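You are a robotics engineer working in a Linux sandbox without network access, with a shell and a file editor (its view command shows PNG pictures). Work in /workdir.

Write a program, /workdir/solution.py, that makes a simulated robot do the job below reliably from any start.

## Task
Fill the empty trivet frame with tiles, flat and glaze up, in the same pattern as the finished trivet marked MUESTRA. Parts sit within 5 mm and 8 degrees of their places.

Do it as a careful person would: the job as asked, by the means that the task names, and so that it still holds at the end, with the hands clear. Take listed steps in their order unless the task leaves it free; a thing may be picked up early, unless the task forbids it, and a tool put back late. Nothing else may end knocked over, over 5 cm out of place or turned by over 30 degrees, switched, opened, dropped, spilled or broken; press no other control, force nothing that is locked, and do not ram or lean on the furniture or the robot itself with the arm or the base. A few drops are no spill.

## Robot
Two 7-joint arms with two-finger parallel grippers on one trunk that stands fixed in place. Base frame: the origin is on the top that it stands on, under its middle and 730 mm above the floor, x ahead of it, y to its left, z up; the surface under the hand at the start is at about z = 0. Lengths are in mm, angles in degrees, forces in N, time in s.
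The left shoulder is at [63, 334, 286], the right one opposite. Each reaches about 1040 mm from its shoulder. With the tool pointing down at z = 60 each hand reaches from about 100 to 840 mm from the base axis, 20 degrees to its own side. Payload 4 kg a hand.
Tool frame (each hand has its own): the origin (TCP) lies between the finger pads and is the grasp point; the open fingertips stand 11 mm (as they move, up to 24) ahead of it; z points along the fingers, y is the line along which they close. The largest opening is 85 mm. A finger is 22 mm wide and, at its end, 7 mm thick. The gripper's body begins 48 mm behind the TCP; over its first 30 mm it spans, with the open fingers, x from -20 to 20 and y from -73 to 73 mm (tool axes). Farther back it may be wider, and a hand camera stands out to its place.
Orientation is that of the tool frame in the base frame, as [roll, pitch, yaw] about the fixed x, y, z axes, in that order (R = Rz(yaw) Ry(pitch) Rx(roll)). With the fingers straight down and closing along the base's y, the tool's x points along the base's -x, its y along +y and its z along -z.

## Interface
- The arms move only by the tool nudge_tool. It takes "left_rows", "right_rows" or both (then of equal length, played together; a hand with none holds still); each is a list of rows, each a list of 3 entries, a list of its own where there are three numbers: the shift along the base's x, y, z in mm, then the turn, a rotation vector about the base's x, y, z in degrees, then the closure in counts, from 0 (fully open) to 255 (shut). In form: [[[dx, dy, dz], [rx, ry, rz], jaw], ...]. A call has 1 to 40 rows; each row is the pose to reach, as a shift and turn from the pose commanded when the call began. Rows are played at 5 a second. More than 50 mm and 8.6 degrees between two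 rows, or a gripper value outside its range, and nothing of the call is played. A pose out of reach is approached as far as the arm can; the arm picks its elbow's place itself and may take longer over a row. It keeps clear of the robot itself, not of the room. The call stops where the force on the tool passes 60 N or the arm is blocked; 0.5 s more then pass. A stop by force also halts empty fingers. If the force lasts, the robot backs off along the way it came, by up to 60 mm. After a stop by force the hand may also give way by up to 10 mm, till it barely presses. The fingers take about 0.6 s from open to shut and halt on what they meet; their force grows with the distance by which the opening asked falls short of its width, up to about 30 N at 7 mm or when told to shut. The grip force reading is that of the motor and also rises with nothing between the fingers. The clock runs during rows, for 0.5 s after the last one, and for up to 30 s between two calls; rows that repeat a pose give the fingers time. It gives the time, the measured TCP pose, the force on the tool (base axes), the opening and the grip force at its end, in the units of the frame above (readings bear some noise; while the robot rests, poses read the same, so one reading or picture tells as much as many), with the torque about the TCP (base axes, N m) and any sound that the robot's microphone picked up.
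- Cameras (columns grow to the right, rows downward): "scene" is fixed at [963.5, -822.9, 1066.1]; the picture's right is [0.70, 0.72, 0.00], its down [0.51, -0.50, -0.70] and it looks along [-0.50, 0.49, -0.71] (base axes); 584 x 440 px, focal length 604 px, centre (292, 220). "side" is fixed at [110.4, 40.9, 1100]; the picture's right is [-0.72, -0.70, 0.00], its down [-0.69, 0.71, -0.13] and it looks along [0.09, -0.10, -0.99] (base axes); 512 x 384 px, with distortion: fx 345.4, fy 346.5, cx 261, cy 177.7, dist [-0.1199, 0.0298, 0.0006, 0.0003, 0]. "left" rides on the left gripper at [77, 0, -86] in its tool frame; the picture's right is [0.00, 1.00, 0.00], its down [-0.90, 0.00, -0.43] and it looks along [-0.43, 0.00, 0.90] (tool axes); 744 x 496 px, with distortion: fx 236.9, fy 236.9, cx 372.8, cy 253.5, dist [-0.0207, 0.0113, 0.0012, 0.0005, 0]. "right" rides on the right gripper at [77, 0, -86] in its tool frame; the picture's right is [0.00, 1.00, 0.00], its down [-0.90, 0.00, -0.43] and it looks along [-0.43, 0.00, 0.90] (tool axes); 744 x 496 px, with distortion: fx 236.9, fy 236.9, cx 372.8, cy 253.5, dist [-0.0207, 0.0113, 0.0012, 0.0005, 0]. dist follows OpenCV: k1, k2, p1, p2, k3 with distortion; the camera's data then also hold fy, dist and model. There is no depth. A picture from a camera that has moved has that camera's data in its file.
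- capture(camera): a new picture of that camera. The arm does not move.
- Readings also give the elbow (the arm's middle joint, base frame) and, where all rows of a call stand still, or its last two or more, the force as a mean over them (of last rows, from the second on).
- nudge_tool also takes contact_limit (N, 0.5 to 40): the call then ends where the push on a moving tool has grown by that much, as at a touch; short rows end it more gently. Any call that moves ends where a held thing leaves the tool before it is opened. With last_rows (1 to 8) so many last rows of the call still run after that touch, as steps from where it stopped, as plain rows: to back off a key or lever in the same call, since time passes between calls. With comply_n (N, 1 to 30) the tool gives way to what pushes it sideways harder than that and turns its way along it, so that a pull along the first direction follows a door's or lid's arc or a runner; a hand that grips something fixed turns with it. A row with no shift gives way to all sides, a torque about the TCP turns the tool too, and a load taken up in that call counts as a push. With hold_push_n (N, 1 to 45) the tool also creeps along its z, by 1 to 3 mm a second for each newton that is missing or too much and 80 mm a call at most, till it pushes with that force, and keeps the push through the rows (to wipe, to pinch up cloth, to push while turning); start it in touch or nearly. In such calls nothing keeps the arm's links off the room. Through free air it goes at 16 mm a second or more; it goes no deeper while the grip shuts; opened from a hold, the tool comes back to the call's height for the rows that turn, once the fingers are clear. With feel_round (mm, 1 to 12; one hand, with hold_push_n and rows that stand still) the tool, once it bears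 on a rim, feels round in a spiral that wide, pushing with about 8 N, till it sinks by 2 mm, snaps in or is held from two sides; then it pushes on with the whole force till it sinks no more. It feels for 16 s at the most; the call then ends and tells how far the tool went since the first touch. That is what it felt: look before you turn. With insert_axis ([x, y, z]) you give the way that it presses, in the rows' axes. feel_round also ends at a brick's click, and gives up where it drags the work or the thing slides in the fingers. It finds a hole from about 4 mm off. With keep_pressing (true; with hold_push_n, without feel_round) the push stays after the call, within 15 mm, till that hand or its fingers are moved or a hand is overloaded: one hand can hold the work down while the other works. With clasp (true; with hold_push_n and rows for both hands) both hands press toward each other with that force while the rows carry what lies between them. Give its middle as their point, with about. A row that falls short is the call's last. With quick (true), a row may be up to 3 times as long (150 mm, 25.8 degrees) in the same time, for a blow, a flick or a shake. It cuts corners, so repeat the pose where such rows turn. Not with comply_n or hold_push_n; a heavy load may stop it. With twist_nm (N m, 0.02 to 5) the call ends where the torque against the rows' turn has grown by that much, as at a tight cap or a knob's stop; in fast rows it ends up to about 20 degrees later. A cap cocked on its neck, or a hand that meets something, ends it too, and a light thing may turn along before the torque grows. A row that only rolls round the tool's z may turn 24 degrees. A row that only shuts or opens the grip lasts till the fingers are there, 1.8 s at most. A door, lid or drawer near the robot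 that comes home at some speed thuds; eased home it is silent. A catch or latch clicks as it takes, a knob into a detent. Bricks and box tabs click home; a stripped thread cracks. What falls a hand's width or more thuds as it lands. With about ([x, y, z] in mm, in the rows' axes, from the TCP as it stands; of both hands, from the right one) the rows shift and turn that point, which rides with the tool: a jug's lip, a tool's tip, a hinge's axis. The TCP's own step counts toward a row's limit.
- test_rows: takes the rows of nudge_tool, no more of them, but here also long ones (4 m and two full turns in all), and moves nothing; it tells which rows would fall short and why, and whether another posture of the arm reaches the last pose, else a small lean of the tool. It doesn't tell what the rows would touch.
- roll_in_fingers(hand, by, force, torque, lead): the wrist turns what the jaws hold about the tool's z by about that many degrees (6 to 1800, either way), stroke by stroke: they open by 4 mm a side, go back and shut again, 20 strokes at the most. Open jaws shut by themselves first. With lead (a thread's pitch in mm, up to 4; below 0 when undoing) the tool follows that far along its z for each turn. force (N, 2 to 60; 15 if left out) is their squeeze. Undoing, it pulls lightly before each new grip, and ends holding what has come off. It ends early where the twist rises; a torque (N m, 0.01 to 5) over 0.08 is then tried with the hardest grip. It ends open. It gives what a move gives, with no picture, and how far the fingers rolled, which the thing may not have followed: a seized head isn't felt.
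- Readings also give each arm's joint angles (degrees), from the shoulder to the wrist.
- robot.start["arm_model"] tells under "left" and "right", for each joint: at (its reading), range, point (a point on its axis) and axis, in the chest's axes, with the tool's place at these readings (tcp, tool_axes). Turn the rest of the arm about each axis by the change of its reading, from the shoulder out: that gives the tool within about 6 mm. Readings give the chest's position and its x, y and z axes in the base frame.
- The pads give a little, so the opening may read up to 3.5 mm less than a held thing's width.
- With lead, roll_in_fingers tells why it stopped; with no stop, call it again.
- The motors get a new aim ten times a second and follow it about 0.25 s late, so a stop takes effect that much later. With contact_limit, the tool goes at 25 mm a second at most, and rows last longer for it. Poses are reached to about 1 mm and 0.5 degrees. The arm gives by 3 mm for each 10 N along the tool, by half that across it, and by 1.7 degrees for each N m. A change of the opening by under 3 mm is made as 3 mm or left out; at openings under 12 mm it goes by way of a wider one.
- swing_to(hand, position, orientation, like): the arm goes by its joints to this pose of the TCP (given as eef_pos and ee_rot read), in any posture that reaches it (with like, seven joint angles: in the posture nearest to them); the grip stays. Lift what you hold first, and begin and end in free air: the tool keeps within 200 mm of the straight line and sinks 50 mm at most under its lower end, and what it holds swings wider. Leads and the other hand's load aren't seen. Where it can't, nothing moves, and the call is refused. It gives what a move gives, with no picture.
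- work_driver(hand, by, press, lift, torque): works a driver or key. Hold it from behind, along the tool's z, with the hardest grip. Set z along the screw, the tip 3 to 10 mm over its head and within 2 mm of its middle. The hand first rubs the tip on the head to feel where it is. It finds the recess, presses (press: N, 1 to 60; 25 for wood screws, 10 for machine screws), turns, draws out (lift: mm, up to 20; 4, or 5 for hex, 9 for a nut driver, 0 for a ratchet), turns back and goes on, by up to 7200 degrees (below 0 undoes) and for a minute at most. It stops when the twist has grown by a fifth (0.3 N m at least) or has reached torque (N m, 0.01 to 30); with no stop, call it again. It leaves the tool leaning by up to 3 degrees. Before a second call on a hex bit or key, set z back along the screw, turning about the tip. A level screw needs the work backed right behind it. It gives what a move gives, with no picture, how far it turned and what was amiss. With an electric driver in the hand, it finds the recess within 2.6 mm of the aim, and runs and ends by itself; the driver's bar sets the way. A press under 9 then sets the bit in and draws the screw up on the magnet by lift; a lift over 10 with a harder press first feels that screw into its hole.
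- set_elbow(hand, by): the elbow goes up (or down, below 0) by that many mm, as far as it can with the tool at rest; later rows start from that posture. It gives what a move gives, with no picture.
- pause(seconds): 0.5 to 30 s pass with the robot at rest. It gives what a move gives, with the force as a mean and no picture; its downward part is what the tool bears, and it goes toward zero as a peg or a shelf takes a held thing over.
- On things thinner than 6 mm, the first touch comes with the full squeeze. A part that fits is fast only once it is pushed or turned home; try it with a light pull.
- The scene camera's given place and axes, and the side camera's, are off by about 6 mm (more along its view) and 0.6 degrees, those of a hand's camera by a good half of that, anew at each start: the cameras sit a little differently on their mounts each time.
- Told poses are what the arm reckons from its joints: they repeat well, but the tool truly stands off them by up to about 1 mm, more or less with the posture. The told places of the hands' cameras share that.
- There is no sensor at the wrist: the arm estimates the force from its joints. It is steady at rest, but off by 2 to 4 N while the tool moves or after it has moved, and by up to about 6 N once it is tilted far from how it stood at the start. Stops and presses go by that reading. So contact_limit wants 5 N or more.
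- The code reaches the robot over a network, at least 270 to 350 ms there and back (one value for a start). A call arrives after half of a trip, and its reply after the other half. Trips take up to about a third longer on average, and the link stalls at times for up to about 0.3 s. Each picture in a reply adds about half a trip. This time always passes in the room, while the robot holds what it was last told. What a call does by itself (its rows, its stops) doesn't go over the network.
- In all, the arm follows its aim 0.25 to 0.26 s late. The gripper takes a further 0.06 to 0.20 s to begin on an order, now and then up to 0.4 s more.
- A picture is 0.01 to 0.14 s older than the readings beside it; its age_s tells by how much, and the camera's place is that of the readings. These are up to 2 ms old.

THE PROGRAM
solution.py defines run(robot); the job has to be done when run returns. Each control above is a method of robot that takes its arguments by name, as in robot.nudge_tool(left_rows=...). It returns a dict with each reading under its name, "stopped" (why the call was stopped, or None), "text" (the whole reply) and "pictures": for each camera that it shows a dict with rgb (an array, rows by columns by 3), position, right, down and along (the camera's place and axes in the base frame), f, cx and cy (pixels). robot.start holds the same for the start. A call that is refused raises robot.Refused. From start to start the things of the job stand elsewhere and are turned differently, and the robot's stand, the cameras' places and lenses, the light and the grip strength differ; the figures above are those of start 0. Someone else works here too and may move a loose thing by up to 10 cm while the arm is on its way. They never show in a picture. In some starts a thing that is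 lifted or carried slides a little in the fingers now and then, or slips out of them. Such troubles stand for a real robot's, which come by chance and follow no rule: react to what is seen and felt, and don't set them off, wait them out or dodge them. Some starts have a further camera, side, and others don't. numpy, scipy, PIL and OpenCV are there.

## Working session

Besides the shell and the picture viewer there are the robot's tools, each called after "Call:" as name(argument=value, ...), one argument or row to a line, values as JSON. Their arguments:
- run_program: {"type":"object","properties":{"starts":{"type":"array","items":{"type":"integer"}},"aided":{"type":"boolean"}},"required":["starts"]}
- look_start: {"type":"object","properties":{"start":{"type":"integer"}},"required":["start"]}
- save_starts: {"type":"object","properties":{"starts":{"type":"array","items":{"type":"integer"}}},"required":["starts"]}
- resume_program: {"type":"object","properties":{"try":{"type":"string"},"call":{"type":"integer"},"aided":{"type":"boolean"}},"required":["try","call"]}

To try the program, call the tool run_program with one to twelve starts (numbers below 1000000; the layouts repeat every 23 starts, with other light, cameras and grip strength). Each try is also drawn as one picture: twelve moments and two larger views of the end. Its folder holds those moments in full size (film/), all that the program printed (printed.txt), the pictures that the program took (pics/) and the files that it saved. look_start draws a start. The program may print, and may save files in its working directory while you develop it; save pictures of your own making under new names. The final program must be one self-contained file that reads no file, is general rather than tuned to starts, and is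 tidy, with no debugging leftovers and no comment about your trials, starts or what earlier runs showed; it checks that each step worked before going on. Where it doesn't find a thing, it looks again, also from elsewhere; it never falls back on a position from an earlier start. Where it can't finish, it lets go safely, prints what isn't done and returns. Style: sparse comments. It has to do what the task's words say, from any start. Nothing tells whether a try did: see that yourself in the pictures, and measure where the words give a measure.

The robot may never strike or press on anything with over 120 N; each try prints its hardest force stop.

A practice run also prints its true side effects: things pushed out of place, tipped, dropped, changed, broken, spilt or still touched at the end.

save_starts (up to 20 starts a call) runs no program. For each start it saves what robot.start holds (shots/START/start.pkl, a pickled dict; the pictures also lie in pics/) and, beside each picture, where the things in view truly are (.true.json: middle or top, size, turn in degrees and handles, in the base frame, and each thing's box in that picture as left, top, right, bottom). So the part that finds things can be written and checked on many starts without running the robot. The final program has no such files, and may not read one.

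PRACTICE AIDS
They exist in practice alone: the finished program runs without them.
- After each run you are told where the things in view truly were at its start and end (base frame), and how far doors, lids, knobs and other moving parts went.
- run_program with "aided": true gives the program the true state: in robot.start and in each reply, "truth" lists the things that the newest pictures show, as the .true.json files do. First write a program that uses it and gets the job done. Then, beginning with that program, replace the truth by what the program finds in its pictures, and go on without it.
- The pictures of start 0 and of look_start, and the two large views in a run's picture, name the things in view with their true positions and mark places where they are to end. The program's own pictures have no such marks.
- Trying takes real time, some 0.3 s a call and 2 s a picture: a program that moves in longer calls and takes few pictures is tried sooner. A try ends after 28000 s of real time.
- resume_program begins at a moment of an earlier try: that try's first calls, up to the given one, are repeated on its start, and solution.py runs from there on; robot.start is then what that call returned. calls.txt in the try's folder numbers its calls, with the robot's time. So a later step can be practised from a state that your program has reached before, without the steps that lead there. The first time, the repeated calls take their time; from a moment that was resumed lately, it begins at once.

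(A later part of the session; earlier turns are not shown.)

```bash
cd /workdir && cat src/0* 2>/dev/null; cat src/1_geometry.py src/2_vision.py
```

```text
"""Fill the empty trivet frame with tiles in the pattern of the sample.

The hand cameras find the frame, the sample and the tiles by fitting their edges. The
squares and every other diamond go in first, close to the walls, which leaves the play
of the joints to the last four diamonds. Lengths are in mm, angles in degrees.
"""
import copy
import itertools
from collections import Counter, namedtuple
from contextlib import suppress
from functools import lru_cache

import cv2
import numpy as np
from scipy.ndimage import gaussian_filter1d
from scipy.spatial.transform import Rotation

PITCH = 44.0  # side of a place in the star
JOINT = 1.2
THICK = 14.0
GLAZE = 1.0
BOARD = 8.0
FLOOR = 10.0
RIM = 17.0
LABEL = 58.0
INNER = 75.7  # half widths of a trivet
OUTER = 90.9
APEX = PITCH + JOINT * 0.5 ** 0.5
UP = np.array([0.0, 0.0, 1.0])


# ---------------------------------------------------------------- geometry

def unit(angle):
    return np.array([np.cos(np.radians(angle)), np.sin(np.radians(angle)), 0.0])


def bearing(vector):
    return np.degrees(np.arctan2(vector[1], vector[0]))


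def wrap(angle, period=360):
    return (angle + period / 2) % period - period / 2


def nearest(values, value):
    return min(values, key=lambda other: abs(other - value))


def turn(vector):
    return cv2.Rodrigues(np.radians(np.asarray(vector, float)))[0]


def rotvec(matrix):
    return Rotation.from_matrix(matrix).as_rotvec(degrees=True)


def norm(vectors):
    return np.linalg.norm(vectors, axis=-1)


def tipping(axis):
    """The rotation vector that tips the vertical onto the axis."""
    side = np.array([-axis[1], axis[0], 0.0])
    return side / (norm(side) + 1e-12) * np.degrees(np.arctan2(norm(side), axis[2]))


class Pose:
    def __init__(self, p=(0, 0, 0), R=np.eye(3)):
        self.p, self.R = np.array(p, float), np.array(R, float)

    def __matmul__(self, other):
        if isinstance(other, Pose):
            return Pose(self @ other.p, self.R @ other.R)
        return np.asarray(other, float) @ self.R.T + self.p

    def inv(self):
        return Pose(-self.p @ self.R, self.R.T)

    def moved(self, shift, spin=(0, 0, 0)):
        return Pose(self.p + shift, turn(spin) @ self.R)

    def levelled(self, z):
        return flat([self.p[0], self.p[1], z], self.yaw)

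    @property
    def yaw(self):
        return bearing(self.R[:, 0])

    @property
    def tilt(self):
        return np.degrees(np.arccos(min(1.0, abs(self.R[2, 2]))))


def flat(p, yaw=0):
    return Pose(p, turn(UP * yaw))


def downward(p, heading):
    """A tool pose with the fingers down and the camera on the side of the heading."""
    return Pose(p, turn(UP * heading) @ np.diag([1.0, -1.0, -1.0]))


def hull(points):
    return cv2.convexHull(np.float32(points)[:, :2].copy())[:, 0].astype(float)


def normals(polygon):
    sides = np.roll(polygon, -1, 0) - polygon
    return np.c_[sides[:, 1], -sides[:, 0]] / (norm(sides)[:, None] + 1e-9)


def outside(polygon, points):
    """How far points lie beyond the sides of a convex polygon; negative inside."""
    n = normals(polygon)
    return (points[..., :2] @ n.T - (polygon * n).sum(1)).max(-1)


def gap(a, b, shifts):
    """The gap between two convex polygons for each shift of the first."""
    n = np.vstack([normals(a), -normals(b)])
    return ((b @ n.T).min(0) - (a @ n.T).max(0) - shifts @ n.T).max(-1)


def edge_points(corners, count, margin, sides=None):
    """Points along the sides of an anticlockwise polygon, and the sides' directions."""
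    points, along = [], []
    for i in sides or range(len(corners)):
        side = corners[(i + 1) % len(corners)] - corners[i]
        points += [corners[i] + side * t for t in np.linspace(margin, 1 - margin, count)]
        along += [side / norm(side)] * count
    return np.array(points), np.array(along)


class Shape:
    """A tile's form. The origin is the middle of the glaze."""

    def __init__(self, name, angle):
        half = np.radians(angle / 2)
        self.name = name
        self.width = PITCH * np.sin(2 * half) - JOINT
        long, short = self.width / 2 / np.sin(half), self.width / 2 / np.cos(half)
        self.corners = np.array([[long, 0, 0], [0, short, 0], [-long, 0, 0], [0, -short, 0]])
        self.solid = np.vstack([self.corners, self.corners - UP * THICK])
        self.points, self.along = edge_points(self.corners, 10, 0.14)
        self.face = np.vstack([self.points[::2] * 0.7, self.points[::4] * 0.35])
        self.period = 90 if angle == 90 else 180
        self.grips = [(side * angle / 2 + flip, self.width)
                      for side in (1, -1) for flip in (0, 180)]
        if angle < 90:
            self.grips += [(90, 2 * long), (-90, 2 * long)]

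    def patches(self):
        """Small pieces of all six faces: their middles, and their normals times their areas."""
        middles, areas = [], []
        for corner, *ends in ((0, 1, 3), (4, 7, 5), (0, 4, 1), (1, 5, 2), (2, 6, 3), (3, 7, 0)):
            sides = self.solid[ends] - self.solid[corner]
            counts = np.ceil(norm(sides) / 5).astype(int)
            steps = sides / counts[:, None]
            middles += [self.solid[corner] + np.add(cell, 0.5) @ steps for cell in np.ndindex(*counts)]
            areas += [np.cross(*steps)] * counts.prod()
        return np.array(middles), np.array(areas)


DIAMOND, SQUARE = Shape("diamond", 45), Shape("square", 90)


def square(half, z):
    return np.array([unit(45 + 90 * i) * half * 2 ** 0.5 + UP * z for i in range(4)])


QUARTERS = [flat([0, 0, 0], 90 * i) for i in range(4)]
TRIANGLES = [q @ [[APEX, 0, RIM], [INNER, APEX - INNER, RIM], [INNER, INNER - APEX, RIM]]
             for q in QUARTERS]
WALLS = TRIANGLES + [q @ [[x, y, RIM] for x in (INNER, OUTER) for y in (-OUTER, OUTER)]
                     for q in QUARTERS]

Slot = namedtuple("Slot", "shape pose aim stage")
Grip = namedtuple("Grip", "angle width spread depth shift lean roll")


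def make_slots():
    slots = []
    for quarter in QUARTERS:
        for stage, (shape, angle, radius, snug) in enumerate([
                (SQUARE, 45, PITCH * (1 + 0.5 ** 0.5), [1.0, 1.0, 0]),
                (DIAMOND, 22.5, PITCH * np.cos(np.pi / 8), [1.5, 0.1, 0]),
                (DIAMOND, 67.5, PITCH * np.cos(np.pi / 8), [0.5, -0.2, 0])]):
            pose = flat(unit(angle) * radius + UP * (FLOOR + THICK), angle)
            slots.append(Slot(shape, quarter @ pose, quarter @ pose.moved(snug), stage))
    return slots


SLOTS = make_slots()


def fingertip(opening):
    """How far the fingertips stand ahead of the TCP."""
    return float(np.interp(opening, [0, 15, 30, 44, 55, 65, 75, 85],
                           [23.7, 23.9, 23.2, 21.7, 19.8, 17.5, 14.6, 11.0]))


def finger_sections(opening):
    """Cuts through one finger from the tip back: tool z, half width, inner y, outer y."""
    tip, half = fingertip(opening), opening / 2
    return [(tip, 11, half, half + 7), (tip - 20, 11, half, half + 10),
            (tip - 38, 13, half, half + 14), (tip - 46, 14, 0.9 * half, half + 31),
            (-50, 20, 0.6 * half, 47 + 0.6 * half), (-70, 20, 0, 62 + 0.2 * half)]


@lru_cache(None)
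def finger_points(opening, spread=None):
    """Points on the fingers in the tool frame, as they close from the spread to the opening."""
    cuts = np.array(finger_sections(opening))
    cuts[:, 3] += ((spread or opening) - opening) / 2
    cuts = np.vstack([cuts, (cuts[1:] + cuts[:-1]) / 2])
    return np.array([[x, side * y, z] for (z, width, inner, outer), count
                     in zip(cuts, [9] + [3] * len(cuts)) for side in (1, -1)
                     for x in np.linspace(-width, width, count)
                     for y in np.linspace(outer, inner, count // 2)])


HAND_POINTS = np.array(
    [unit(angle) * 46 - UP * z for angle in range(0, 360, 30) for z in (75, 110, 160, 240)]
    + [[x, y, z] for x in (70, 102) for y in (-24, 24) for z in (-70, -115)])


@lru_cache(None)
def grip_pose(grip):
    """The tool's pose in the tile's coordinates."""
    R = turn(UP * grip.angle) @ turn([grip.roll, 0, 0]) @ turn([0, grip.lean, 0])
    tips = Pose(unit(grip.angle) * grip.shift - UP * grip.depth, R)
    return tips @ downward(UP * fingertip(grip.width), 0)
# ---------------------------------------------------------------- vision

COLOURS = ("yellow", "green", "blue", "black")
TABLE_RGB = np.array([157.0, 178.0, 161.0])
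CONTRAST = {"yellow": (0.2, 0.8, -1.1), "green": (-0.7, 1.2, -0.6), "blue": (-0.3, -0.75, 1.1),
            "black": (-1.0, -0.5, 0.9), "rim": (0.3, -0.9, -0.3), "cream": (0.3, 0.4, 0.3)}

Fit = namedtuple("Fit", "pose seen support cost")


def shrink(mask, size):
    return cv2.erode(mask.astype(np.uint8), np.ones((size, size), np.uint8)) > 0


def opened(mask, size):
    return ~shrink(~shrink(mask, size), size)


def closed(mask, size):
    return ~opened(~mask, size)


def outlines(mask):
    found = cv2.findContours(np.uint8(mask), cv2.RETR_EXTERNAL, cv2.CHAIN_APPROX_NONE)[0]
    return [outline[:, 0] for outline in found if len(outline) > 25]


def hsv(rgb):
    return cv2.split(cv2.cvtColor(cv2.GaussianBlur(rgb, (0, 0), 0.7), cv2.COLOR_RGB2HSV))


def balanced(rgb, clear):
    """Scale the channels so that the table, the least red of all pale things, has its colour."""
    smooth = cv2.blur(rgb, (5, 5))[clear][::7]
    pale = smooth[smooth.min(1) > np.maximum(0.68 * smooth.max(1), 60)]
    if len(pale) < 1000:
        return rgb
    redness = pale[:, 0] / pale[:, 1]
    table = pale[redness < np.percentile(redness, 15) + 0.06]
    return rgb * np.float32(TABLE_RGB / np.median(table, axis=0))


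class View:
    """A hand camera's picture, balanced on the table's colour and sorted by material."""

    def __init__(self, picture, tool, opening, mount):
        self.tool, self.cam = tool, tool @ mount
        self.focal = np.array([picture["f"], picture.get("fy", picture["f"])])
        self.centre = np.array([picture["cx"], picture["cy"]])
        self.dist = np.array(picture.get("dist", np.zeros(5)), float)
        self.clear = self.beside_gripper(picture["rgb"].shape[:2], opening)
        self.rgb = balanced(np.float32(picture["rgb"]), self.clear)
        hue, sat, val = hsv(self.rgb)
        greenish = (hue > 85) & (hue < 178)
        self.masks = {name: mask & self.clear for name, mask in {
            "yellow": (hue > 33) & (hue < 54) & (sat > 0.57) & (val > 75),
            "green": greenish & (sat > 0.31) & (val > 35),
            "blue": (hue > 205) & (hue < 250) & (sat > 0.3) & (val > 50),
            "black": (sat < 0.24) & (val < 90) & ~(greenish & (sat > 0.07)),
            "table": greenish & (sat > 0.05) & (sat <= 0.31) & (val > 60),
            "clay": (hue > 5) & (hue < 24) & (sat > 0.42) & (val > 50),
            "wood": (hue > 23) & (hue < 33) & (sat > 0.18) & (sat < 0.62),
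        }.items()}

    def beside_gripper(self, size, opening):
        mask = np.ones(size, np.uint8)
        cuts = finger_sections(opening)
        parts = list(zip(cuts, cuts[1:])) + [[(-58, 32, 0, 40), (-70, 32, 0, 40)]]
        for side, part in itertools.product((1, -1), parts):
            self.paint(mask, self.tool @ [[x, side * y, z] for z, width, inner, outer in part
                                          for x in (-width, width) for y in (inner, outer)], 0)
        mask[[0, -1]] = mask[:, [0, -1]] = 0
        return mask > 0

    def within(self, pose):
        """The same picture in the coordinates of the given pose."""
        view = copy.copy(self)
        view.cam, view.tool = pose.inv() @ self.cam, pose.inv() @ self.tool
        return view

    def without(self, solids):
        """The same picture with all that the solids hide masked out."""
        view, mask = copy.copy(self), self.clear.astype(np.uint8)
        for solid in solids:
            self.paint(mask, solid, 0)
        view.clear = mask > 0
        return view

    def paint(self, mask, solid, value):
        pixels = self.project(solid)
        if np.abs(pixels).max() < 2e4:
            cv2.fillConvexPoly(mask, np.int32(hull(pixels).round()), value)

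    def project(self, points):
        q = (points - self.cam.p) @ self.cam.R
        depth = np.maximum(q[..., 2], 1e-3)
        x, y = np.clip(q[..., 0] / depth, -9, 9), np.clip(q[..., 1] / depth, -9, 9)
        k1, k2, p1, p2, k3 = self.dist
        r = x * x + y * y
        gain = 1 + r * (k1 + r * (k2 + r * k3))
        return np.stack([x * gain + 2 * p1 * x * y + p2 * (r + 2 * x * x),
                         y * gain + p1 * (r + 2 * y * y) + 2 * p2 * x * y],
                        -1) * self.focal + self.centre

    def ideal(self, pixels):
        scaled = (np.asarray(pixels, float) - self.centre) / self.focal
        return cv2.undistortPoints(scaled[:, None], np.eye(3), self.dist)[:, 0]

    def on_plane(self, pixels, z):
        rays = np.c_[self.ideal(pixels), np.ones(len(pixels))] @ self.cam.R.T
        return self.cam.p + rays * (z - self.cam.p[2]) / np.minimum(rays[:, 2:], -1e-3)

    def at(self, mask, pixels):
        cols = np.clip(pixels[..., 0].round(), 0, mask.shape[1] - 1).astype(int)
        rows = np.clip(pixels[..., 1].round(), 0, mask.shape[0] - 1).astype(int)
        return mask[rows, cols]

    def sees(self, points):
        return self.at(self.clear, self.project(points))

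    def shows(self, material, points):
        pixels = self.project(points)
        return self.at(self.masks[material], pixels) & self.at(self.clear, pixels)

    def find_edges(self, points, along, material, reach):
        """Seek the material's border across each point: pixels, normals, visible, found."""
        pixels = self.project(points)
        tangent = self.project(points + along * 0.5) - pixels
        tangent /= norm(tangent)[:, None] + 1e-9
        normal = np.c_[-tangent[:, 1], tangent[:, 0]]
        steps = np.arange(-reach - 3.5, reach + 3.6, 0.5)
        line = pixels[:, None] + normal[:, None] * steps[:, None]
        profile = np.mean([cv2.remap(self.rgb, np.float32(line + tangent[:, None] * side), None,
                                     cv2.INTER_LINEAR) for side in (-1.2, 0, 1.2)], axis=0)
        slope = -gaussian_filter1d(profile @ CONTRAST[material], 1.4, axis=1, order=1)
        if material in self.masks:
            slope *= self.at(self.masks[material], line - normal[:, None] * 3)
        index = (slope * (1 - 0.3 * (steps / reach) ** 2))[:, 7:-7].argmax(1) + 7
        rows = np.arange(len(points))
        window = profile[rows[:, None], index[:, None] + np.arange(-7, 7)] ** 1.25 / 4

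        # Unmix the colours, so that neither a dark joint nor a bare flank shifts the edge.
        inner, outer = window[:, :2].mean(1), window[:, -2:].mean(1)
        flank = np.array([60.0, 30.0, 17.0]) * (material in self.masks)
        spread = outer[:, :, None] * outer[:, None] + np.outer(flank, flank) + 80 * np.eye(3)
        weight = np.linalg.solve(spread, (inner - outer)[..., None])
        share = ((window - outer[:, None]) @ weight)[..., 0]
        share /= share[:, :2].mean(1, keepdims=True) + 1e-9
        offset = steps[index] - 3.65 + 0.5 * np.clip(2 * share - 0.5, 0, 1).sum(1)
        edge = pixels + normal * offset[:, None]
        visible = self.at(self.clear, pixels - 4 * normal) & self.at(self.clear, pixels + 4 * normal)
        return edge, normal, visible, visible & (slope[rows, index] > 2)

    def linearise(self, points, edge, normal, pivot):
        """Edge errors in pixels and their slopes by a shift and a turn about the pivot."""
        pixels = self.project(points)
        nudged = self.project(points[:, None] + 0.01 * np.eye(3)) - pixels[:, None]
        slope = (nudged * normal[:, None]).sum(2) / 0.01
        return (((edge - pixels) * normal).sum(1),
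                np.c_[slope, np.radians(np.cross(points - pivot, slope))])


def facing(view, pose, points, along):
    """Above zero where the flank under an edge is turned toward the camera."""
    sight = pose.inv() @ view.cam.p - points
    return (np.cross(along, UP) * sight).sum(1) / norm(sight)


def tile_edges(shape, colour):
    def edges(view, pose):
        sunk = GLAZE * (facing(view, pose, shape.points, shape.along) > 0)
        return [(shape.points - sunk[:, None] * UP, shape.along, colour)]
    return edges


RIM_EDGES = edge_points(square(OUTER, RIM), 24, 0.04)
TRIANGLE_EDGES = np.concatenate([edge_points(t, 8, 0.18) for t in TRIANGLES], axis=1)
BASE_EDGES = np.concatenate([edge_points(t, 10, 0.25, [1]) for t in TRIANGLES], axis=1)


def trivet_edges(cream):
    def edges(view, pose):
        points, along = RIM_EDGES
        far = facing(view, pose, points, along) < -0.03
        return [(points[far], along[far], "rim"), (*cream, "cream")]
    return edges


def measure(edges, pose, view, reach):
    """The model's points that were found, their pixels and normals, and the visible count."""
    parts, visible = [], 0
    for points, along, material in edges(view, pose):
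        if len(points):
            edge, normal, shown, found = view.find_edges(
                pose @ points, along @ pose.R.T, material, reach)
            parts.append((points[found], edge[found], normal[found]))
            visible += shown.sum()
    return [np.concatenate(column) for column in zip(*parts)] + [visible]


def fit(edges, pose, views, slack, reaches=(5, 2), prior=None):
    """Fit a pose to the edges in the views; slack is how far it may stray from the prior."""
    prior, stiffness = prior or pose, 1 / np.square(slack, dtype=float)
    for reach in reaches:
        found = [measure(edges, pose, view, reach) for view in views]
        for scale in (reach / 2, reach / 3, reach / 5):
            error, slope = (np.concatenate(part) for part in zip(*[
                view.linearise(pose @ points, edge, normal, pose.p)
                for view, (points, edge, normal, _) in zip(views, found)]))
            weighted = slope.T / (1 + (error / scale) ** 2) / 0.4 ** 2
            stray = np.r_[pose.p - prior.p, rotvec(pose.R @ prior.R.T)]
            step = np.linalg.solve(weighted @ slope + np.diag(stiffness),
                                   weighted @ error - stiffness * stray)
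            pose = pose.moved(step[:3], step[3:])
    seen = sum(part[3] for part in found)
    error = np.abs(error - slope @ step)
    misfit = np.minimum(error, 1.2) @ np.minimum(error, 1.2) + 1.44 * (seen - len(error))
    return Fit(pose, seen, (error < 0.9).sum() / max(seen, 1),
               (misfit + 0.16 * stiffness @ (stray + step) ** 2) / max(seen, 1))


def fit_trivet(view, pose, tiles):
    """Refine a trivet's pose; tiles are those in it, in its coordinates."""
    local = view.within(pose).without([tile.solid for tile in tiles])
    own_edges = trivet_edges(TRIANGLE_EDGES[:, local.sees(TRIANGLE_EDGES[0])])

    def edges(view, pose):
        yield from own_edges(view, pose)
        for tile in tiles:
            for points, along, colour in tile_edges(tile.shape, tile.colour)(view, pose @ tile.pose):
                yield tile.pose @ points[::2], along[::2] @ tile.pose.R.T, colour

    return fit(edges, pose, [view], (20, 20, 0.3, 0.1, 0.1, 10), (8, 4, 2))


def find_trivets(view, table):
    """The poses of all trivets in the view, from a template of rim and triangles."""
    cell = 3.0
    steps = np.arange(-450, 451, cell)
    ground = np.dstack(np.meshgrid(steps + view.cam.p[0], steps + view.cam.p[1], [RIM]))
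    usable = view.sees(ground) & (outside(table, ground) < 0)
    light = np.clip((view.at(view.rgb[..., 1], view.project(ground)) - 60) / 80, 0, 1)
    light = np.float32(np.where(usable, light, 0.5))
    patch = np.dstack(np.meshgrid(*[np.arange(-47, 48) * cell] * 2, [0.0]))
    yaws, scores = np.arange(-45, 45, 3), []
    for yaw in yaws:
        local = flat([0, 0, 0], -yaw) @ patch
        far, near = np.abs(local[..., :2]).max(2), np.abs(local[..., :2]).min(2)
        parts = [((far < INNER) & (far - near > APEX), 1.0),
                 ((far > INNER) & (far < OUTER), -1.6), ((far > OUTER) & (far < OUTER + 9), 0.6)]
        kernel = sum(part * weight / part.sum() for part, weight in parts)
        scores.append(cv2.filter2D(light, -1, np.float32(kernel)))
    score, best_yaw = np.max(scores, 0) * usable, yaws[np.argmax(scores, 0)]
    poses = []
    for _ in range(5):
        peak = np.unravel_index(score.argmax(), score.shape)
        if score[peak] < 0.6:
            break
        start = flat(ground[peak] - UP * RIM, best_yaw[peak])
        result = fit(trivet_edges(BASE_EDGES), start, [view], (20, 20, 4, 0.6, 0.6, 10), (8, 4, 2))
        good = result.seen > 50 and result.support > 0.62
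        poses += [result.pose.levelled(0)] if good else []
        score[norm(ground - ground[peak]) < (170 if good else 25)] = 0
    return poses


def read_pattern(view, trivet):
    """The colour in each slot: None where there is no tile, '?' where it is hidden."""
    pattern = []
    for slot in SLOTS:
        face = trivet @ slot.pose @ slot.shape.face
        count, colour = max((view.shows(colour, face).sum(), colour) for colour in COLOURS)
        visible = view.sees(face).sum()
        pattern.append("?" if visible < len(face) / 2 else colour if count > visible / 2 else None)
    return pattern


def blob_corners(outline):
    """The four corners of a parallelogram's outline, anticlockwise as seen."""
    points = hull(outline)
    spans = norm(points[:, None] - points)
    a, b = points[list(np.unravel_index(spans.argmax(), spans.shape))]
    side = (points - a) @ [a[1] - b[1], b[0] - a[0]]
    return np.array([a, points[side.argmax()], b, points[side.argmin()]])


def tile_guesses(view, pixels):
    """The shape with these corners, and its likely poses, level and tilted."""
    ground = view.on_plane(pixels, BOARD + THICK)
    middle, diagonals = ground.mean(0), norm(ground[:2] - ground[2:])
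    shape = DIAMOND if diagonals.max() > 1.6 * diagonals.min() else SQUARE
    first = diagonals.argmax()
    poses = [flat(middle, bearing(ground[first] - ground[first + 2]))]
    ideal = np.ascontiguousarray(view.ideal(np.roll(pixels, -first, 0)))
    for spin in cv2.solvePnPGeneric(shape.corners, ideal, np.eye(3), None,
                                    flags=cv2.SOLVEPNP_IPPE)[1]:
        if np.isfinite(spin).all():
            poses.append(Pose(middle, view.cam.R @ cv2.Rodrigues(spin)[0]))
    return shape, [pose for pose in poses if pose.R[2, 2] > 0.5]


def fit_tile(views, shape, colour, guess, grounds, noise):
    """Fit a tile that rests on one of the grounds; a tilt within the noise counts as none."""
    edges = tile_edges(shape, colour)
    free = fit(edges, guess, views, (8, 8, 6, 15, 15, 10), (7, 4, 2))
    top = THICK + nearest(grounds, free.pose.p[2] - THICK)
    if free.pose.tilt < 14 and -9 < free.pose.p[2] - top < 6:
        level = fit(edges, free.pose.levelled(top), views, (8, 8, 1e-3, 1e-3, 1e-3, 10), (5, 2))
        if level.cost < free.cost + 0.03 or free.pose.tilt < noise:
            return level._replace(pose=level.pose.levelled(top))
    lowest = (free.pose @ shape.solid)[:, 2].min()
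    rise, sight = nearest(grounds, lowest) - lowest, views[0].cam.p - free.pose.p
    return free._replace(pose=free.pose.moved(sight * rise / sight[2])) if rise > -4 else free


def fit_solid(views, evidence, shape, point):
    """Find how a tile lies, whichever side is up: its pose, its score and its share of matches.

    The evidence holds, for each view, how well each pixel matches clay and glaze.
    """
    random = np.random.default_rng(0)
    middles, areas = shape.patches()
    glazed, middles = middles[:, 2] == 0, middles + UP * THICK / 2

    def rate(places, axes):
        points, facing = places[:, None] + middles @ axes.swapaxes(1, 2), areas @ axes.swapaxes(1, 2)
        score = total = 0
        for view, image in zip(views, evidence):
            sight = view.cam.p - points
            weight = (facing * sight).sum(2).clip(0) / norm(sight) ** 3
            match = view.at(image, view.project(points))
            score += (weight * np.where(glazed, match[..., 1], match[..., 0])).sum(1)
            total += weight.sum(1)
        return score, score / total

    places = point + random.normal(0, 5, (3000, 3))
    axes = Rotation.from_quat(random.normal(size=(3000, 4))).as_matrix()
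    for count, step in ((80, 4), (30, 2.5), (10, 1.5), (3, 0.7), (1, 0.3)):
        best = np.argsort(-rate(places, axes)[0])[:count]
        places, axes = places[best], axes[best]
        for _ in range(6):
            noise = random.normal(0, step, (count * 16, 6)) * (np.arange(count * 16) % 16)[:, None] / 12
            places = places.repeat(16, 0) + noise[:, :3]
            axes = Rotation.from_rotvec(3 * noise[:, 3:], degrees=True).as_matrix() @ axes.repeat(16, 0)
            best = rate(places, axes)[0].reshape(count, 16).argmax(1) + 16 * np.arange(count)
            places, axes = places[best], axes[best]
    return (Pose(places[0], axes[0]) @ Pose(UP * THICK / 2), *np.ravel(rate(places, axes)))


def calibrate(mount, views, frame):
    """Refine a camera's mount from several views of the empty frame."""
    start, edges = mount, trivet_edges(TRIANGLE_EDGES)
    jitter = np.diag(np.square([0.3] * 3 + [0.12] * 3))
    stiffness = 1 / np.square([3] * 3 + [0.4] * 3 + [20, 20, 0.1, 0.02, 0.02, 10])
    for _ in range(3):
        matrix, vector = np.diag(stiffness), np.zeros(12)
        vector[:6] = -stiffness[:6] * np.r_[mount.p - start.p, rotvec(mount.R @ start.R.T)]
        for view in views:
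            view.cam = view.tool @ mount
            own = fit(edges, frame, [view], (9, 9, 5, 1, 1, 3), (12, 5, 2))
            if own.support < 0.6 or own.seen < 50:
                continue
            points, edge, normal, _ = measure(edges, own.pose, view, 2)
            keep = np.abs(view.linearise(own.pose @ points, edge, normal, frame.p)[0]) < 0.6
            line = (frame @ points[keep], edge[keep], normal[keep])
            error, by_camera = view.linearise(*line, view.cam.p)
            slope = np.c_[-by_camera @ np.kron(np.eye(2), view.tool.R),
                          view.linearise(*line, frame.p)[1]]
            noise = 0.4 ** 2 * np.eye(len(error)) + by_camera @ jitter @ by_camera.T
            weighted = np.linalg.solve(noise, slope).T
            matrix, vector = matrix + weighted @ slope, vector + weighted @ error
        steps = np.linalg.solve(matrix, vector).reshape(2, 2, 3)
        mount, frame = mount.moved(*steps[0]), frame.moved(*steps[1]).levelled(0)
    return mount
```

```bash
cd /workdir && cat src/3_world.py src/4_arm.py
```

```text
# ---------------------------------------------------------------- what lies on the table

class Tile:
    def __init__(self, colour, shape, pose, blur=np.inf):
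        self.colour, self.shape, self.pose, self.blur = colour, shape, pose, blur

    def at(self, pose):
        return Tile(self.colour, self.shape, pose)

    @property
    def solid(self):
        return self.pose @ self.shape.solid

    @property
    def level(self):
        return self.pose.tilt < 0.01

    def miss(self, pose):
        """The distance and the angle by which the tile is off a level pose."""
        return (norm((self.pose.p - pose.p)[:2]),
                abs(wrap(self.pose.yaw - pose.yaw, self.shape.period)))

    def shown_by(self, view):
        face = self.pose @ self.shape.face
        return view.shows(self.colour, face).sum() > 0.7 * view.sees(face).sum()


def blur(view, point):
    """How coarsely the view shows a point: its distance, lengthened by the slant."""
    sight = view.cam.p - point
    return sight @ sight / max(sight[2], 1)


class Terrain:
    """A map of the bare table, the boards, and the places where something tall may stand."""

    CELL = 5.0
    TALL = 85.0

    def __init__(self):
        self.cells = np.dstack(np.meshgrid(
            np.arange(-150, 850, self.CELL), np.arange(-900, 900, self.CELL), [0.0]))
        self.wood = np.zeros(self.cells.shape[:2])
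        self.open_air = np.zeros(self.wood.shape, bool)
        self.table = hull(square(50, 0))
        self.off_board = self.off_tall = np.zeros(self.wood.shape)

    def under(self, view):
        return norm(self.cells - view.cam.p) < 1.7 * view.cam.p[2]

    def map_ground(self, view):
        near = self.under(view)
        cells = self.cells[near]
        bare = view.at(shrink(view.masks["table"], 9), view.project(cells))
        self.table = hull(np.vstack([self.table, cells[bare, :2]]))
        vote = 1.0 * view.shows("wood", cells + UP * BOARD) - view.shows("table", cells)
        self.wood[near] = np.where(vote, vote, self.wood[near])
        table, boards = opened(self.wood < 0, 3), np.zeros(self.wood.shape, np.uint8)
        for outline in outlines(opened(closed(self.wood > 0, 3), 3)):
            if outside(self.table, self.cells[outline[:, 1], outline[:, 0]]).max() < 30:
                cv2.fillConvexPoly(boards, cv2.convexHull(outline), 1)
        self.off_board = self.distance((boards > 0) & ~table)

    def map_air(self, view, solids):
        """Note the places over which the view shows only the ground and the known solids."""
        near = self.under(view)
        low = view.masks["table"] | view.masks["wood"] | (view.clear & ~view.without(solids).clear)
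        low = closed(low, 7) & view.clear
        self.open_air[near] |= np.all([view.at(low, view.project(self.cells[near] + UP * z))
                                       for z in range(0, 71, 10)], 0)
        self.off_tall = self.distance(closed(opened(~self.open_air, 3), 7)) - self.CELL

    def distance(self, mask):
        away, within = (cv2.distanceTransform(np.uint8(m), cv2.DIST_L2, 5) for m in (~mask, mask))
        return (np.minimum(away, 99) - np.minimum(within, 99)) * self.CELL

    def at(self, layer, points):
        index = ((points - self.cells[0, 0]) / self.CELL).round().astype(int)
        return layer[index[..., 1].clip(0, len(layer) - 1), index[..., 0].clip(0, len(layer.T) - 1)]

    def room(self, points):
        return np.min([points[..., 2]] + [np.maximum(self.at(layer, points), points[..., 2] - top)
                                          for top, layer in self.layers], 0)

    @property
    def layers(self):
        return (BOARD, self.off_board), (self.TALL, self.off_tall)


class World:
    def __init__(self, posts):
        self.posts = [(hull([post + unit(angle) * 58 for angle in range(0, 360, 30)]), 300.0)
                      for post in posts]
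        self.terrain = Terrain()
        self.frame = self.sample = self.pattern = None
        self.frame_seen, self.frame_lost = False, True
        self.tiles = []
        self.clay = []  # places where a tile may lie on its edge or upside down

    def update(self, view):
        high = view.cam.p[2] > 170
        if high:
            self.terrain.map_ground(view.without(self.solids()))
        self.track_trivets(view)
        self.track_tiles(view)
        self.find_tiles(view)
        if high:
            self.terrain.map_air(view, self.solids())
            self.find_clay(view)

    def solids(self):
        return [tile.solid for tile in self.tiles] + [
            pose @ np.vstack([square(OUTER, 0), square(OUTER, FLOOR + THICK)])
            for pose in (self.frame, self.sample) if pose]

    def sample_tiles(self):
        return [Tile(colour, slot.shape, slot.pose) for colour, slot in zip(self.pattern, SLOTS)]

    def track_trivets(self, view):
        self.track_frame(view)
        lost = self.frame_lost or not self.sample
        if self.sample and blur(view, self.sample.p) < 500:
            result = fit_trivet(view, self.sample, self.sample_tiles())
            if result.seen > 120 and result.support > 0.6:
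                self.sample = result.pose.levelled(0)
            lost |= result.seen > 120 and result.support <= 0.6
        for pose in find_trivets(view, self.terrain.table) if lost else []:
            self.identify(view, pose)

    def track_frame(self, view):
        self.frame_seen = False
        if not self.frame or blur(view, self.frame.p) > 500:
            return
        seated = [tile.at(self.frame.inv() @ tile.pose) for tile in self.seated().values()]
        result = fit_trivet(view.without([tile.solid for tile in self.loose()]), self.frame, seated)
        self.frame_seen = result.seen > 35 and result.support > 0.6
        if self.frame_seen:
            self.move_frame(result.pose.levelled(0))
        elif result.seen > 35:
            self.frame_lost = True

    def move_frame(self, pose):
        for tile in self.tiles:
            if self.frame and self.inside(self.frame, tile.pose.p):
                tile.pose = pose @ self.frame.inv() @ tile.pose
        self.frame, self.frame_lost = pose, False

    def identify(self, view, pose):
        def like(known):
            yaw = known.yaw if known else 0
            return flat(pose.p, yaw + wrap(pose.yaw - yaw, 90))

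        pattern = read_pattern(view, like(self.sample))
        nearer = self.frame and self.sample and (
            norm(pose.p - self.frame.p) < norm(pose.p - self.sample.p))
        if nearer or pattern.count(None) > 5:
            self.move_frame(like(self.frame))
            self.track_frame(view)
        elif None not in pattern and (self.pattern or "?" not in pattern):
            self.sample, self.pattern = like(self.sample), self.pattern or pattern
            self.tiles = [tile for tile in self.tiles if not self.part_of_sample(tile.pose.p)]

    @staticmethod
    def inside(trivet, point, half=OUTER):
        return bool(trivet) and np.abs(trivet.inv() @ point)[:2].max() < half

    def part_of_sample(self, point):
        return self.inside(self.sample, point, INNER) and point[2] < FLOOR + THICK + 8

    def grounds(self, tile):
        """The heights of what the tile's lowest part can be resting on."""
        point = tile.pose.p if tile.pose.tilt < 5 else tile.solid[tile.solid[:, 2].argmin()]
        if self.inside(self.frame, point, INNER + 3):
            return [FLOOR]
        off_board = float(self.terrain.at(self.terrain.off_board, point))
        return [0] * (off_board > -8) + [BOARD] * (off_board < 20)

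    def refit(self, tile, views):
        crowded = tile.shape is DIAMOND and self.inside(self.frame, tile.pose.p, INNER)
        result = fit_tile(views, tile.shape, tile.colour, tile.pose, self.grounds(tile),
                          7 if crowded and len(views) == 1 else 4)
        good = result.support > 0.7 and tile.at(result.pose).shown_by(views[-1])
        return result if good else None

    def track_tiles(self, view):
        for tile in list(self.tiles):
            coarse = blur(view, tile.pose.p)
            outline = tile.pose @ (tile.shape.points * 1.15)
            if coarse > max(260, min(tile.blur + 20, 700)) or view.sees(outline).mean() < 0.8:
                continue
            result = self.refit(tile, [view])
            if result:
                tile.pose, tile.blur = result.pose, coarse
            elif coarse < 1.5 * view.cam.p[2]:
                self.forget(tile)

    def forget(self, tile):
        self.tiles = [other for other in self.tiles if other is not tile]

    def find_tiles(self, view):
        known = self.tiles + [tile.at(self.sample @ tile.pose)
                              for tile in (self.sample_tiles() if self.sample else [])]
        for colour in COLOURS:
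            rest = view.without([tile.pose @ (tile.shape.corners * 1.08)
                                 for tile in known if tile.colour == colour])
            for outline in outlines(closed(view.masks[colour] & rest.clear, 3)):
                self.add_tile(view, colour, outline.astype(float))

    def add_tile(self, view, colour, outline):
        ground = view.on_plane(outline, BOARD + THICK)
        middle = ground.mean(0)
        if (not 450 < cv2.contourArea(np.float32(ground[:, :2])) < 3200
                or blur(view, middle) > 700 or outside(self.terrain.table, middle) > 30):
            return
        shape, guesses = tile_guesses(view, blob_corners(outline))
        fits = [self.refit(Tile(colour, shape, guess), [view]) for guess in guesses]
        fits = [result for result in fits if result and result.seen >= 32
                and 5 < result.pose.p[2] < 50 and result.pose.R[2, 2] > 0.7]
        if fits:
            pose = min(fits, key=lambda result: result.cost + 0.002 * result.pose.tilt).pose
            if not self.part_of_sample(pose.p):
                self.tiles = [tile for tile in self.tiles if norm(tile.pose.p - pose.p) > 12]
                self.tiles.append(Tile(colour, shape, pose, blur(view, middle)))

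    def bare_clay(self, view):
        """The clay in the view that is part of neither a known tile nor a trivet."""
        beside_tiles = view.without([tile.solid for tile in self.tiles]).clear
        beside_all = view.without(self.solids()).clear
        return view.masks["clay"] & np.where(view.rgb[..., 0] > 135, beside_tiles, beside_all)

    def find_clay(self, view):
        self.clay = [place for place in self.clay if blur(view, place) > 400 or not view.sees(place)]
        for outline in outlines(opened(self.bare_clay(view), int(1400 / view.cam.p[2]) | 1)):
            ground = view.on_plane(outline, RIM)
            place = ground.mean(0)
            if (250 < cv2.contourArea(np.float32(ground[:, :2])) < 5000 and blur(view, place) < 450
                    and self.terrain.at(self.terrain.off_tall, place) > -25
                    and outside(self.terrain.table, place) < 0):
                self.clay = [other for other in self.clay if norm(other - place) > 40] + [place]

    def upset_tile(self, views, place, kinds):
        """The tile of one of these colours and shapes that lies at the place, any side up."""
        options = []
        for colour, shape in kinds:
            evidence = []
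            for view in views:
                rest = view.without([tile.solid for tile in self.tiles]).clear
                bare = view.masks["table"] | view.masks["wood"]
                clay, glaze = self.bare_clay(view), view.masks[colour] & rest
                image = np.dstack([1.0 * clay - glaze - bare, 1.0 * glaze - clay - bare])
                evidence.append(cv2.GaussianBlur(image - 0.1, (0, 0), 2))
            pose, score, share = fit_solid(views, evidence, shape, place)
            options += [(score, Tile(colour, shape, pose))] if share > 0.4 else []
        return max(options, key=lambda option: option[0])[1] if options else None

    def seated(self):
        """The tiles that lie flat in a slot of their colour, by slot."""
        if not (self.frame and self.pattern):
            return {}
        return {index: tile for index, slot in enumerate(SLOTS) for tile in self.tiles
                if tile.colour == self.pattern[index] and tile.shape is slot.shape and tile.level
                and np.less(tile.miss(self.frame @ slot.pose), (4.6, 7)).all()}

    def loose(self):
        seated = self.seated().values()
        return [tile for tile in self.tiles if tile not in seated]

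    def obstacles(self, skip=None):
        """Everything in the way, as outlines with the height of their tops."""
        things = [(hull(tile.solid), tile.solid[:, 2].max())
                  for tile in self.tiles if tile is not skip]
        if self.frame:
            things += [(hull(self.frame @ wall), RIM) for wall in WALLS]
        if self.sample:
            things += [(hull(self.sample @ square(OUTER, 0)), RIM),
                       (hull(self.sample @ square(INNER, 0)), FLOOR + THICK)]
        return things + self.posts

    def room(self, points, skip=None):
        """How far each point is from the nearest thing."""
        room = self.terrain.room(points)
        for outline, top in self.obstacles(skip):
            low = points[..., 2] - top < room
            room[low] = np.minimum(room[low], np.maximum(outside(outline, points[low]),
                                                         points[low][:, 2] - top))
        return room

    def height_under(self, points):
        """The height of the tallest thing under or close beside each point."""
        things = self.obstacles() + [(hull(self.sample @ square(OUTER, 0)), LABEL)]
        return np.max([top * (outside(outline, points) < 8) for outline, top in things]
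                      + [top * (self.terrain.at(layer, points) < 0)
                         for top, layer in self.terrain.layers], 0)

    def free_spots(self):
        """Places on the table or a board, and by how much each lacks room for a tile."""
        spots = self.terrain.cells[::3, ::3].reshape(-1, 3)
        spots = spots[outside(self.terrain.table, spots) < -70]
        off_board = self.terrain.at(self.terrain.off_board, spots)
        spots[:, 2] = BOARD * (off_board < 0)
        lacks = [62 - outside(outline, spots) for outline, _ in self.obstacles()] + [
            95 - self.terrain.at(self.terrain.off_tall, spots),
            2 * np.where(off_board < 0, 30 + off_board, 58 - off_board)]
        return spots, np.max(lacks, 0).clip(0)

    def entry(self, index, aim, wanted, skip=None):
        """The pose near a slot's aim with the wanted gap all round, and the gap it has."""
        local = self.frame.inv()
        around = [hull(wall) for wall in WALLS] + [hull(local @ tile.solid)
                                                   for tile in self.tiles if tile is not skip]
        around = [outline for outline in around if outside(outline, aim.p) < 50]
        steps = np.arange(-4, 4.01, 0.2)
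        shifts = np.dstack(np.meshgrid(steps, steps, [0.0])).reshape(-1, 3)
        options = []
        for yaw in np.arange(-3, 3.1, 0.5):
            outline = hull(aim.moved(0, UP * yaw) @ SLOTS[index].shape.corners)
            gaps = np.array([gap(outline, other, shifts[:, :2]) for other in around])
            cost = (np.square((wanted - gaps).clip(0)).sum(0)
                    + 0.02 * norm(shifts) ** 2 + 0.1 * yaw ** 2)
            best = cost.argmin()
            options.append((cost[best], aim.moved(shifts[best], UP * yaw), gaps[:, best].min()))
        return min(options, key=lambda option: option[0])[1:]
# ---------------------------------------------------------------- the arms

WRIST = 309.4  # from the wrist joint to the TCP
REACH = (252.0, 716.0)  # from the shoulder to the wrist joint
KEEP_OUT = 133.0  # from an arm's column to the middle of a hand
STIFFNESS = 3.5  # N for each mm that the arm gives
HOVER = 100.0
OPENINGS = (0, 18.3, 25.2, 29.9, 34.6, 38.3, 44, 46.9, 52.5, 62, 85.3)
COUNTS = (255, 200, 180, 165, 152, 140, 124, 115, 100, 70, 0)


class Setback(Exception):
    """A step did not go as planned."""


class Arm:
    def __init__(self, robot, name):
        self.robot, self.name = robot, name
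        self.side = 1 if name == "left" else -1
        models, chest = robot.start["arm_model"], robot.start["chest position"]
        self.columns = {hand: np.add(chest, models[hand]["point"][0]) * [1, 1, 0]
                        for hand in ("left", "right")}
        self.shoulder = self.columns[name] + UP * (chest[2] + models[name]["point"][1][2])
        self.base_sense = np.sign(models[name]["axis"][0][2])
        self.z_error = 0.0
        self.read(robot.start)
        self.aim, self.jaw = self.pose, self.opening
        self.parked = self.fell_short = False
        picture = robot.start["pictures"][name]
        axes = Rotation.from_matrix(np.transpose([picture[k] for k in ("right", "down", "along")]))
        self.mount = self.pose.inv() @ Pose(picture["position"], axes.as_matrix())
        self.calibrated = False
        self.held = None  # a Tile in the tool's coordinates

    def read(self, reply):
        rotation = Rotation.from_euler("xyz", reply[self.name + "_ee_rot"], degrees=True)
        self.pose = Pose(reply[self.name + "_eef_pos"] - UP * self.z_error, rotation.as_matrix())
        self.opening = reply[self.name + "_opening"]
        self.push = reply[self.name + "_contact_force"][2]

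    def view(self):
        picture = self.robot.capture(camera=self.name)["pictures"][self.name]
        return View(picture, self.pose, self.opening, self.mount)

    def coordinates(self, pose):
        """The wrist's radius and azimuth, and the tool's height, twist and lean."""
        wrist, lean = pose @ (-UP * WRIST) - self.shoulder, tipping(-pose.R[:, 2])
        heading = bearing((turn(-lean) @ pose.R)[:, 0])
        return np.r_[norm(wrist[:2]), bearing(wrist), pose.p[2], wrap(heading - bearing(wrist)),
                     lean @ turn(UP * heading)]

    def pose_at(self, radius, azimuth, z, twist=0, *lean):
        R = turn(UP * (azimuth + twist)) @ turn(lean or (0, 0, 0)) @ downward(UP, 0).R
        return Pose([*(self.shoulder + unit(azimuth) * radius + R[:, 2] * WRIST)[:2], z], R)

    def twist(self, pose):
        return self.coordinates(pose)[3]

    def spare_reach(self, wrist):
        distance = norm(wrist - self.shoulder)
        short_of_other_arm = (wrist[..., 1] + self.shoulder[1]) * self.side + 80
        return np.min([distance - REACH[0], REACH[1] - distance, short_of_other_arm], 0)

    def reaches(self, pose):
        return abs(self.twist(pose)) < 140 and self.off_columns(pose, 0) is pose and all(
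            self.spare_reach(pose @ (-UP * WRIST) + UP * lift) > 0 for lift in (0, 30))

    def off_columns(self, pose, margin=6):
        """The pose, shifted if need be to keep the hand clear of the arms' columns."""
        for column in self.columns.values():
            away = (pose @ [22, 0, -100] - column) * [1, 1, 0]
            lack = KEEP_OUT + margin + 0.08 * max(0, pose.p[2] - 80) - norm(away)
            if lack > 0:
                pose = pose.moved(away / norm(away) * lack)
        return pose

    def reaches_upright(self, points):
        """Whether it can take tiles whose glaze is at the points with upright fingers."""
        return self.spare_reach(points + UP * (WRIST + 18)) > 6

    def viewpoint(self, target, twist, z=HOVER, back=20):
        """A pose from which the camera sees the target, leaning where the reach asks for it."""
        azimuth = bearing(target - self.shoulder)
        upright = downward(np.r_[target[:2], z] - unit(azimuth + twist) * back, azimuth + twist)
        for lean in sorted(range(-40, 41, 4), key=abs):
            pose = self.off_columns(upright.moved(0, unit(azimuth + 90) * lean))
            if self.reaches(pose):
                return pose
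        raise Setback("a place is out of reach")

    def arc(self, start, goal, bow=0):
        """A way on which the wrist circles the shoulder and the last joint stays in range."""
        first, last = self.coordinates(start), self.coordinates(goal)
        count = int(max(norm(goal.p - start.p) / 30, abs(last[3] - first[3]) / 20)) + 2
        poses = []
        for share in np.linspace(0, 1, count):
            values = first + (last - first) * share
            values[0] = max(values[0] + bow * np.sin(np.pi * share), min(values[0], REACH[0]))
            poses.append(self.off_columns(self.pose_at(*values)))
        return poses

    def rows(self, poses):
        jaw = int(round(np.interp(self.jaw, OPENINGS, COUNTS)))
        return {self.name + "_rows": [[(pose.p - self.aim.p).tolist(),
                                       rotvec(pose.R @ self.aim.R.T).tolist(), jaw] for pose in poses]}

    def can_visit(self, *goals):
        poses = []
        for start, goal in zip((self.aim, *goals), goals):
            way = self.arc(start, goal)
            poses += way[::len(way) // 18 + 1] + [goal]
        return "short" not in self.robot.test_rows(**self.rows(poses))["text"]

    def play(self, poses, **options):
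        """Play one call's rows. Tells why they stopped, if they did."""
        before, reply = self.opening, self.robot.nudge_tool(**self.rows(poses), **options)
        self.read(reply)
        self.fell_short = "out of reach" in reply["text"]
        stopped = reply["stopped"] or ("the arm fell short" if self.fell_short else None)
        self.aim = self.pose if stopped else poses[-1]
        if self.held and (stopped or self.opening < before - 2):
            self.read(self.robot.pause(seconds=0.8))
        if self.held and self.opening < THICK / 2:
            self.held = None
            raise Setback("the tile slipped out of the fingers")
        return stopped

    def follow(self, poses, speed, touch=None):
        """Move through the poses, at speed mm a second. True if a touch ended the move."""
        poses = [self.aim] + poses
        shifts = [b.p - a.p for a, b in zip(poses, poses[1:])]
        spins = [rotvec(b.R @ a.R.T) for a, b in zip(poses, poses[1:])]
        times = np.r_[0, np.cumsum(np.maximum(norm(shifts) * 5 / speed, norm(spins) / 8) + 1e-6)]
        rows = []
        for time in np.linspace(0, times[-1], int(times[-1]) + 2)[1:]:
            place = np.interp(time, times, np.arange(len(times)))
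            i = min(int(place), len(shifts) - 1)
            rows.append(poses[i].moved(shifts[i] * (place - i), spins[i] * (place - i)))
        size = 20 if norm(spins).sum() > 160 else 40
        for first in range(0, len(rows), size):
            stopped = self.play(rows[first:first + size], **({"contact_limit": touch} if touch else {}))
            if stopped and touch:
                return True
            if stopped:
                raise Setback(stopped)
        return False

    def settle(self, goal, tolerance=0.5):
        """Take out what the joints' friction leaves of the last move."""
        for _ in range(2):
            error = goal.p - self.pose.p
            if tolerance < norm(error) < 4:
                self.play([self.aim.moved(error)] * 2)

    def grip(self, opening):
        self.jaw = opening
        self.play([self.aim] * 2)

    def rise(self, z):
        if self.pose.p[2] < z - 2:
            goal = self.aim.moved(UP * (z - self.aim.p[2]))
            self.follow([self.off_columns(goal) if self.fell_short or z > HOVER else goal], 90)

    def travel(self, goal, opening=OPENINGS[-1]):
        """Go to a pose in free air with an empty hand."""
        self.rise(min(HOVER, goal.p[2]))
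        self.jaw, self.parked = opening, False
        level = min(max(self.aim.p[2], goal.p[2]), 180)
        ends = [pose.moved(UP * max(0, level - pose.p[2])) for pose in (self.aim, goal)]
        self.follow(self.arc(*ends) + [goal], 210)
        if norm(self.pose.p - self.aim.p) > 2.2:
            self.aim = self.pose

    def park(self):
        """Swing out of the other arm's way, into a posture with the elbow up."""
        if self.parked:
            return
        self.rise(HOVER)
        self.rise(220)
        azimuth = 55 * self.side
        goal = self.pose_at(300, azimuth, 270)
        try:
            self.read(self.robot.swing_to(
                hand=self.name, position=goal.p.tolist(), orientation=[180, 0, azimuth],
                like=[float(azimuth * self.base_sense), 0, 0, 115, 0, 65, 0]))
            self.aim = goal if norm(self.pose.p - goal.p) < 6 else self.pose
        except self.robot.Refused:
            self.travel(goal)
        self.parked = True
```

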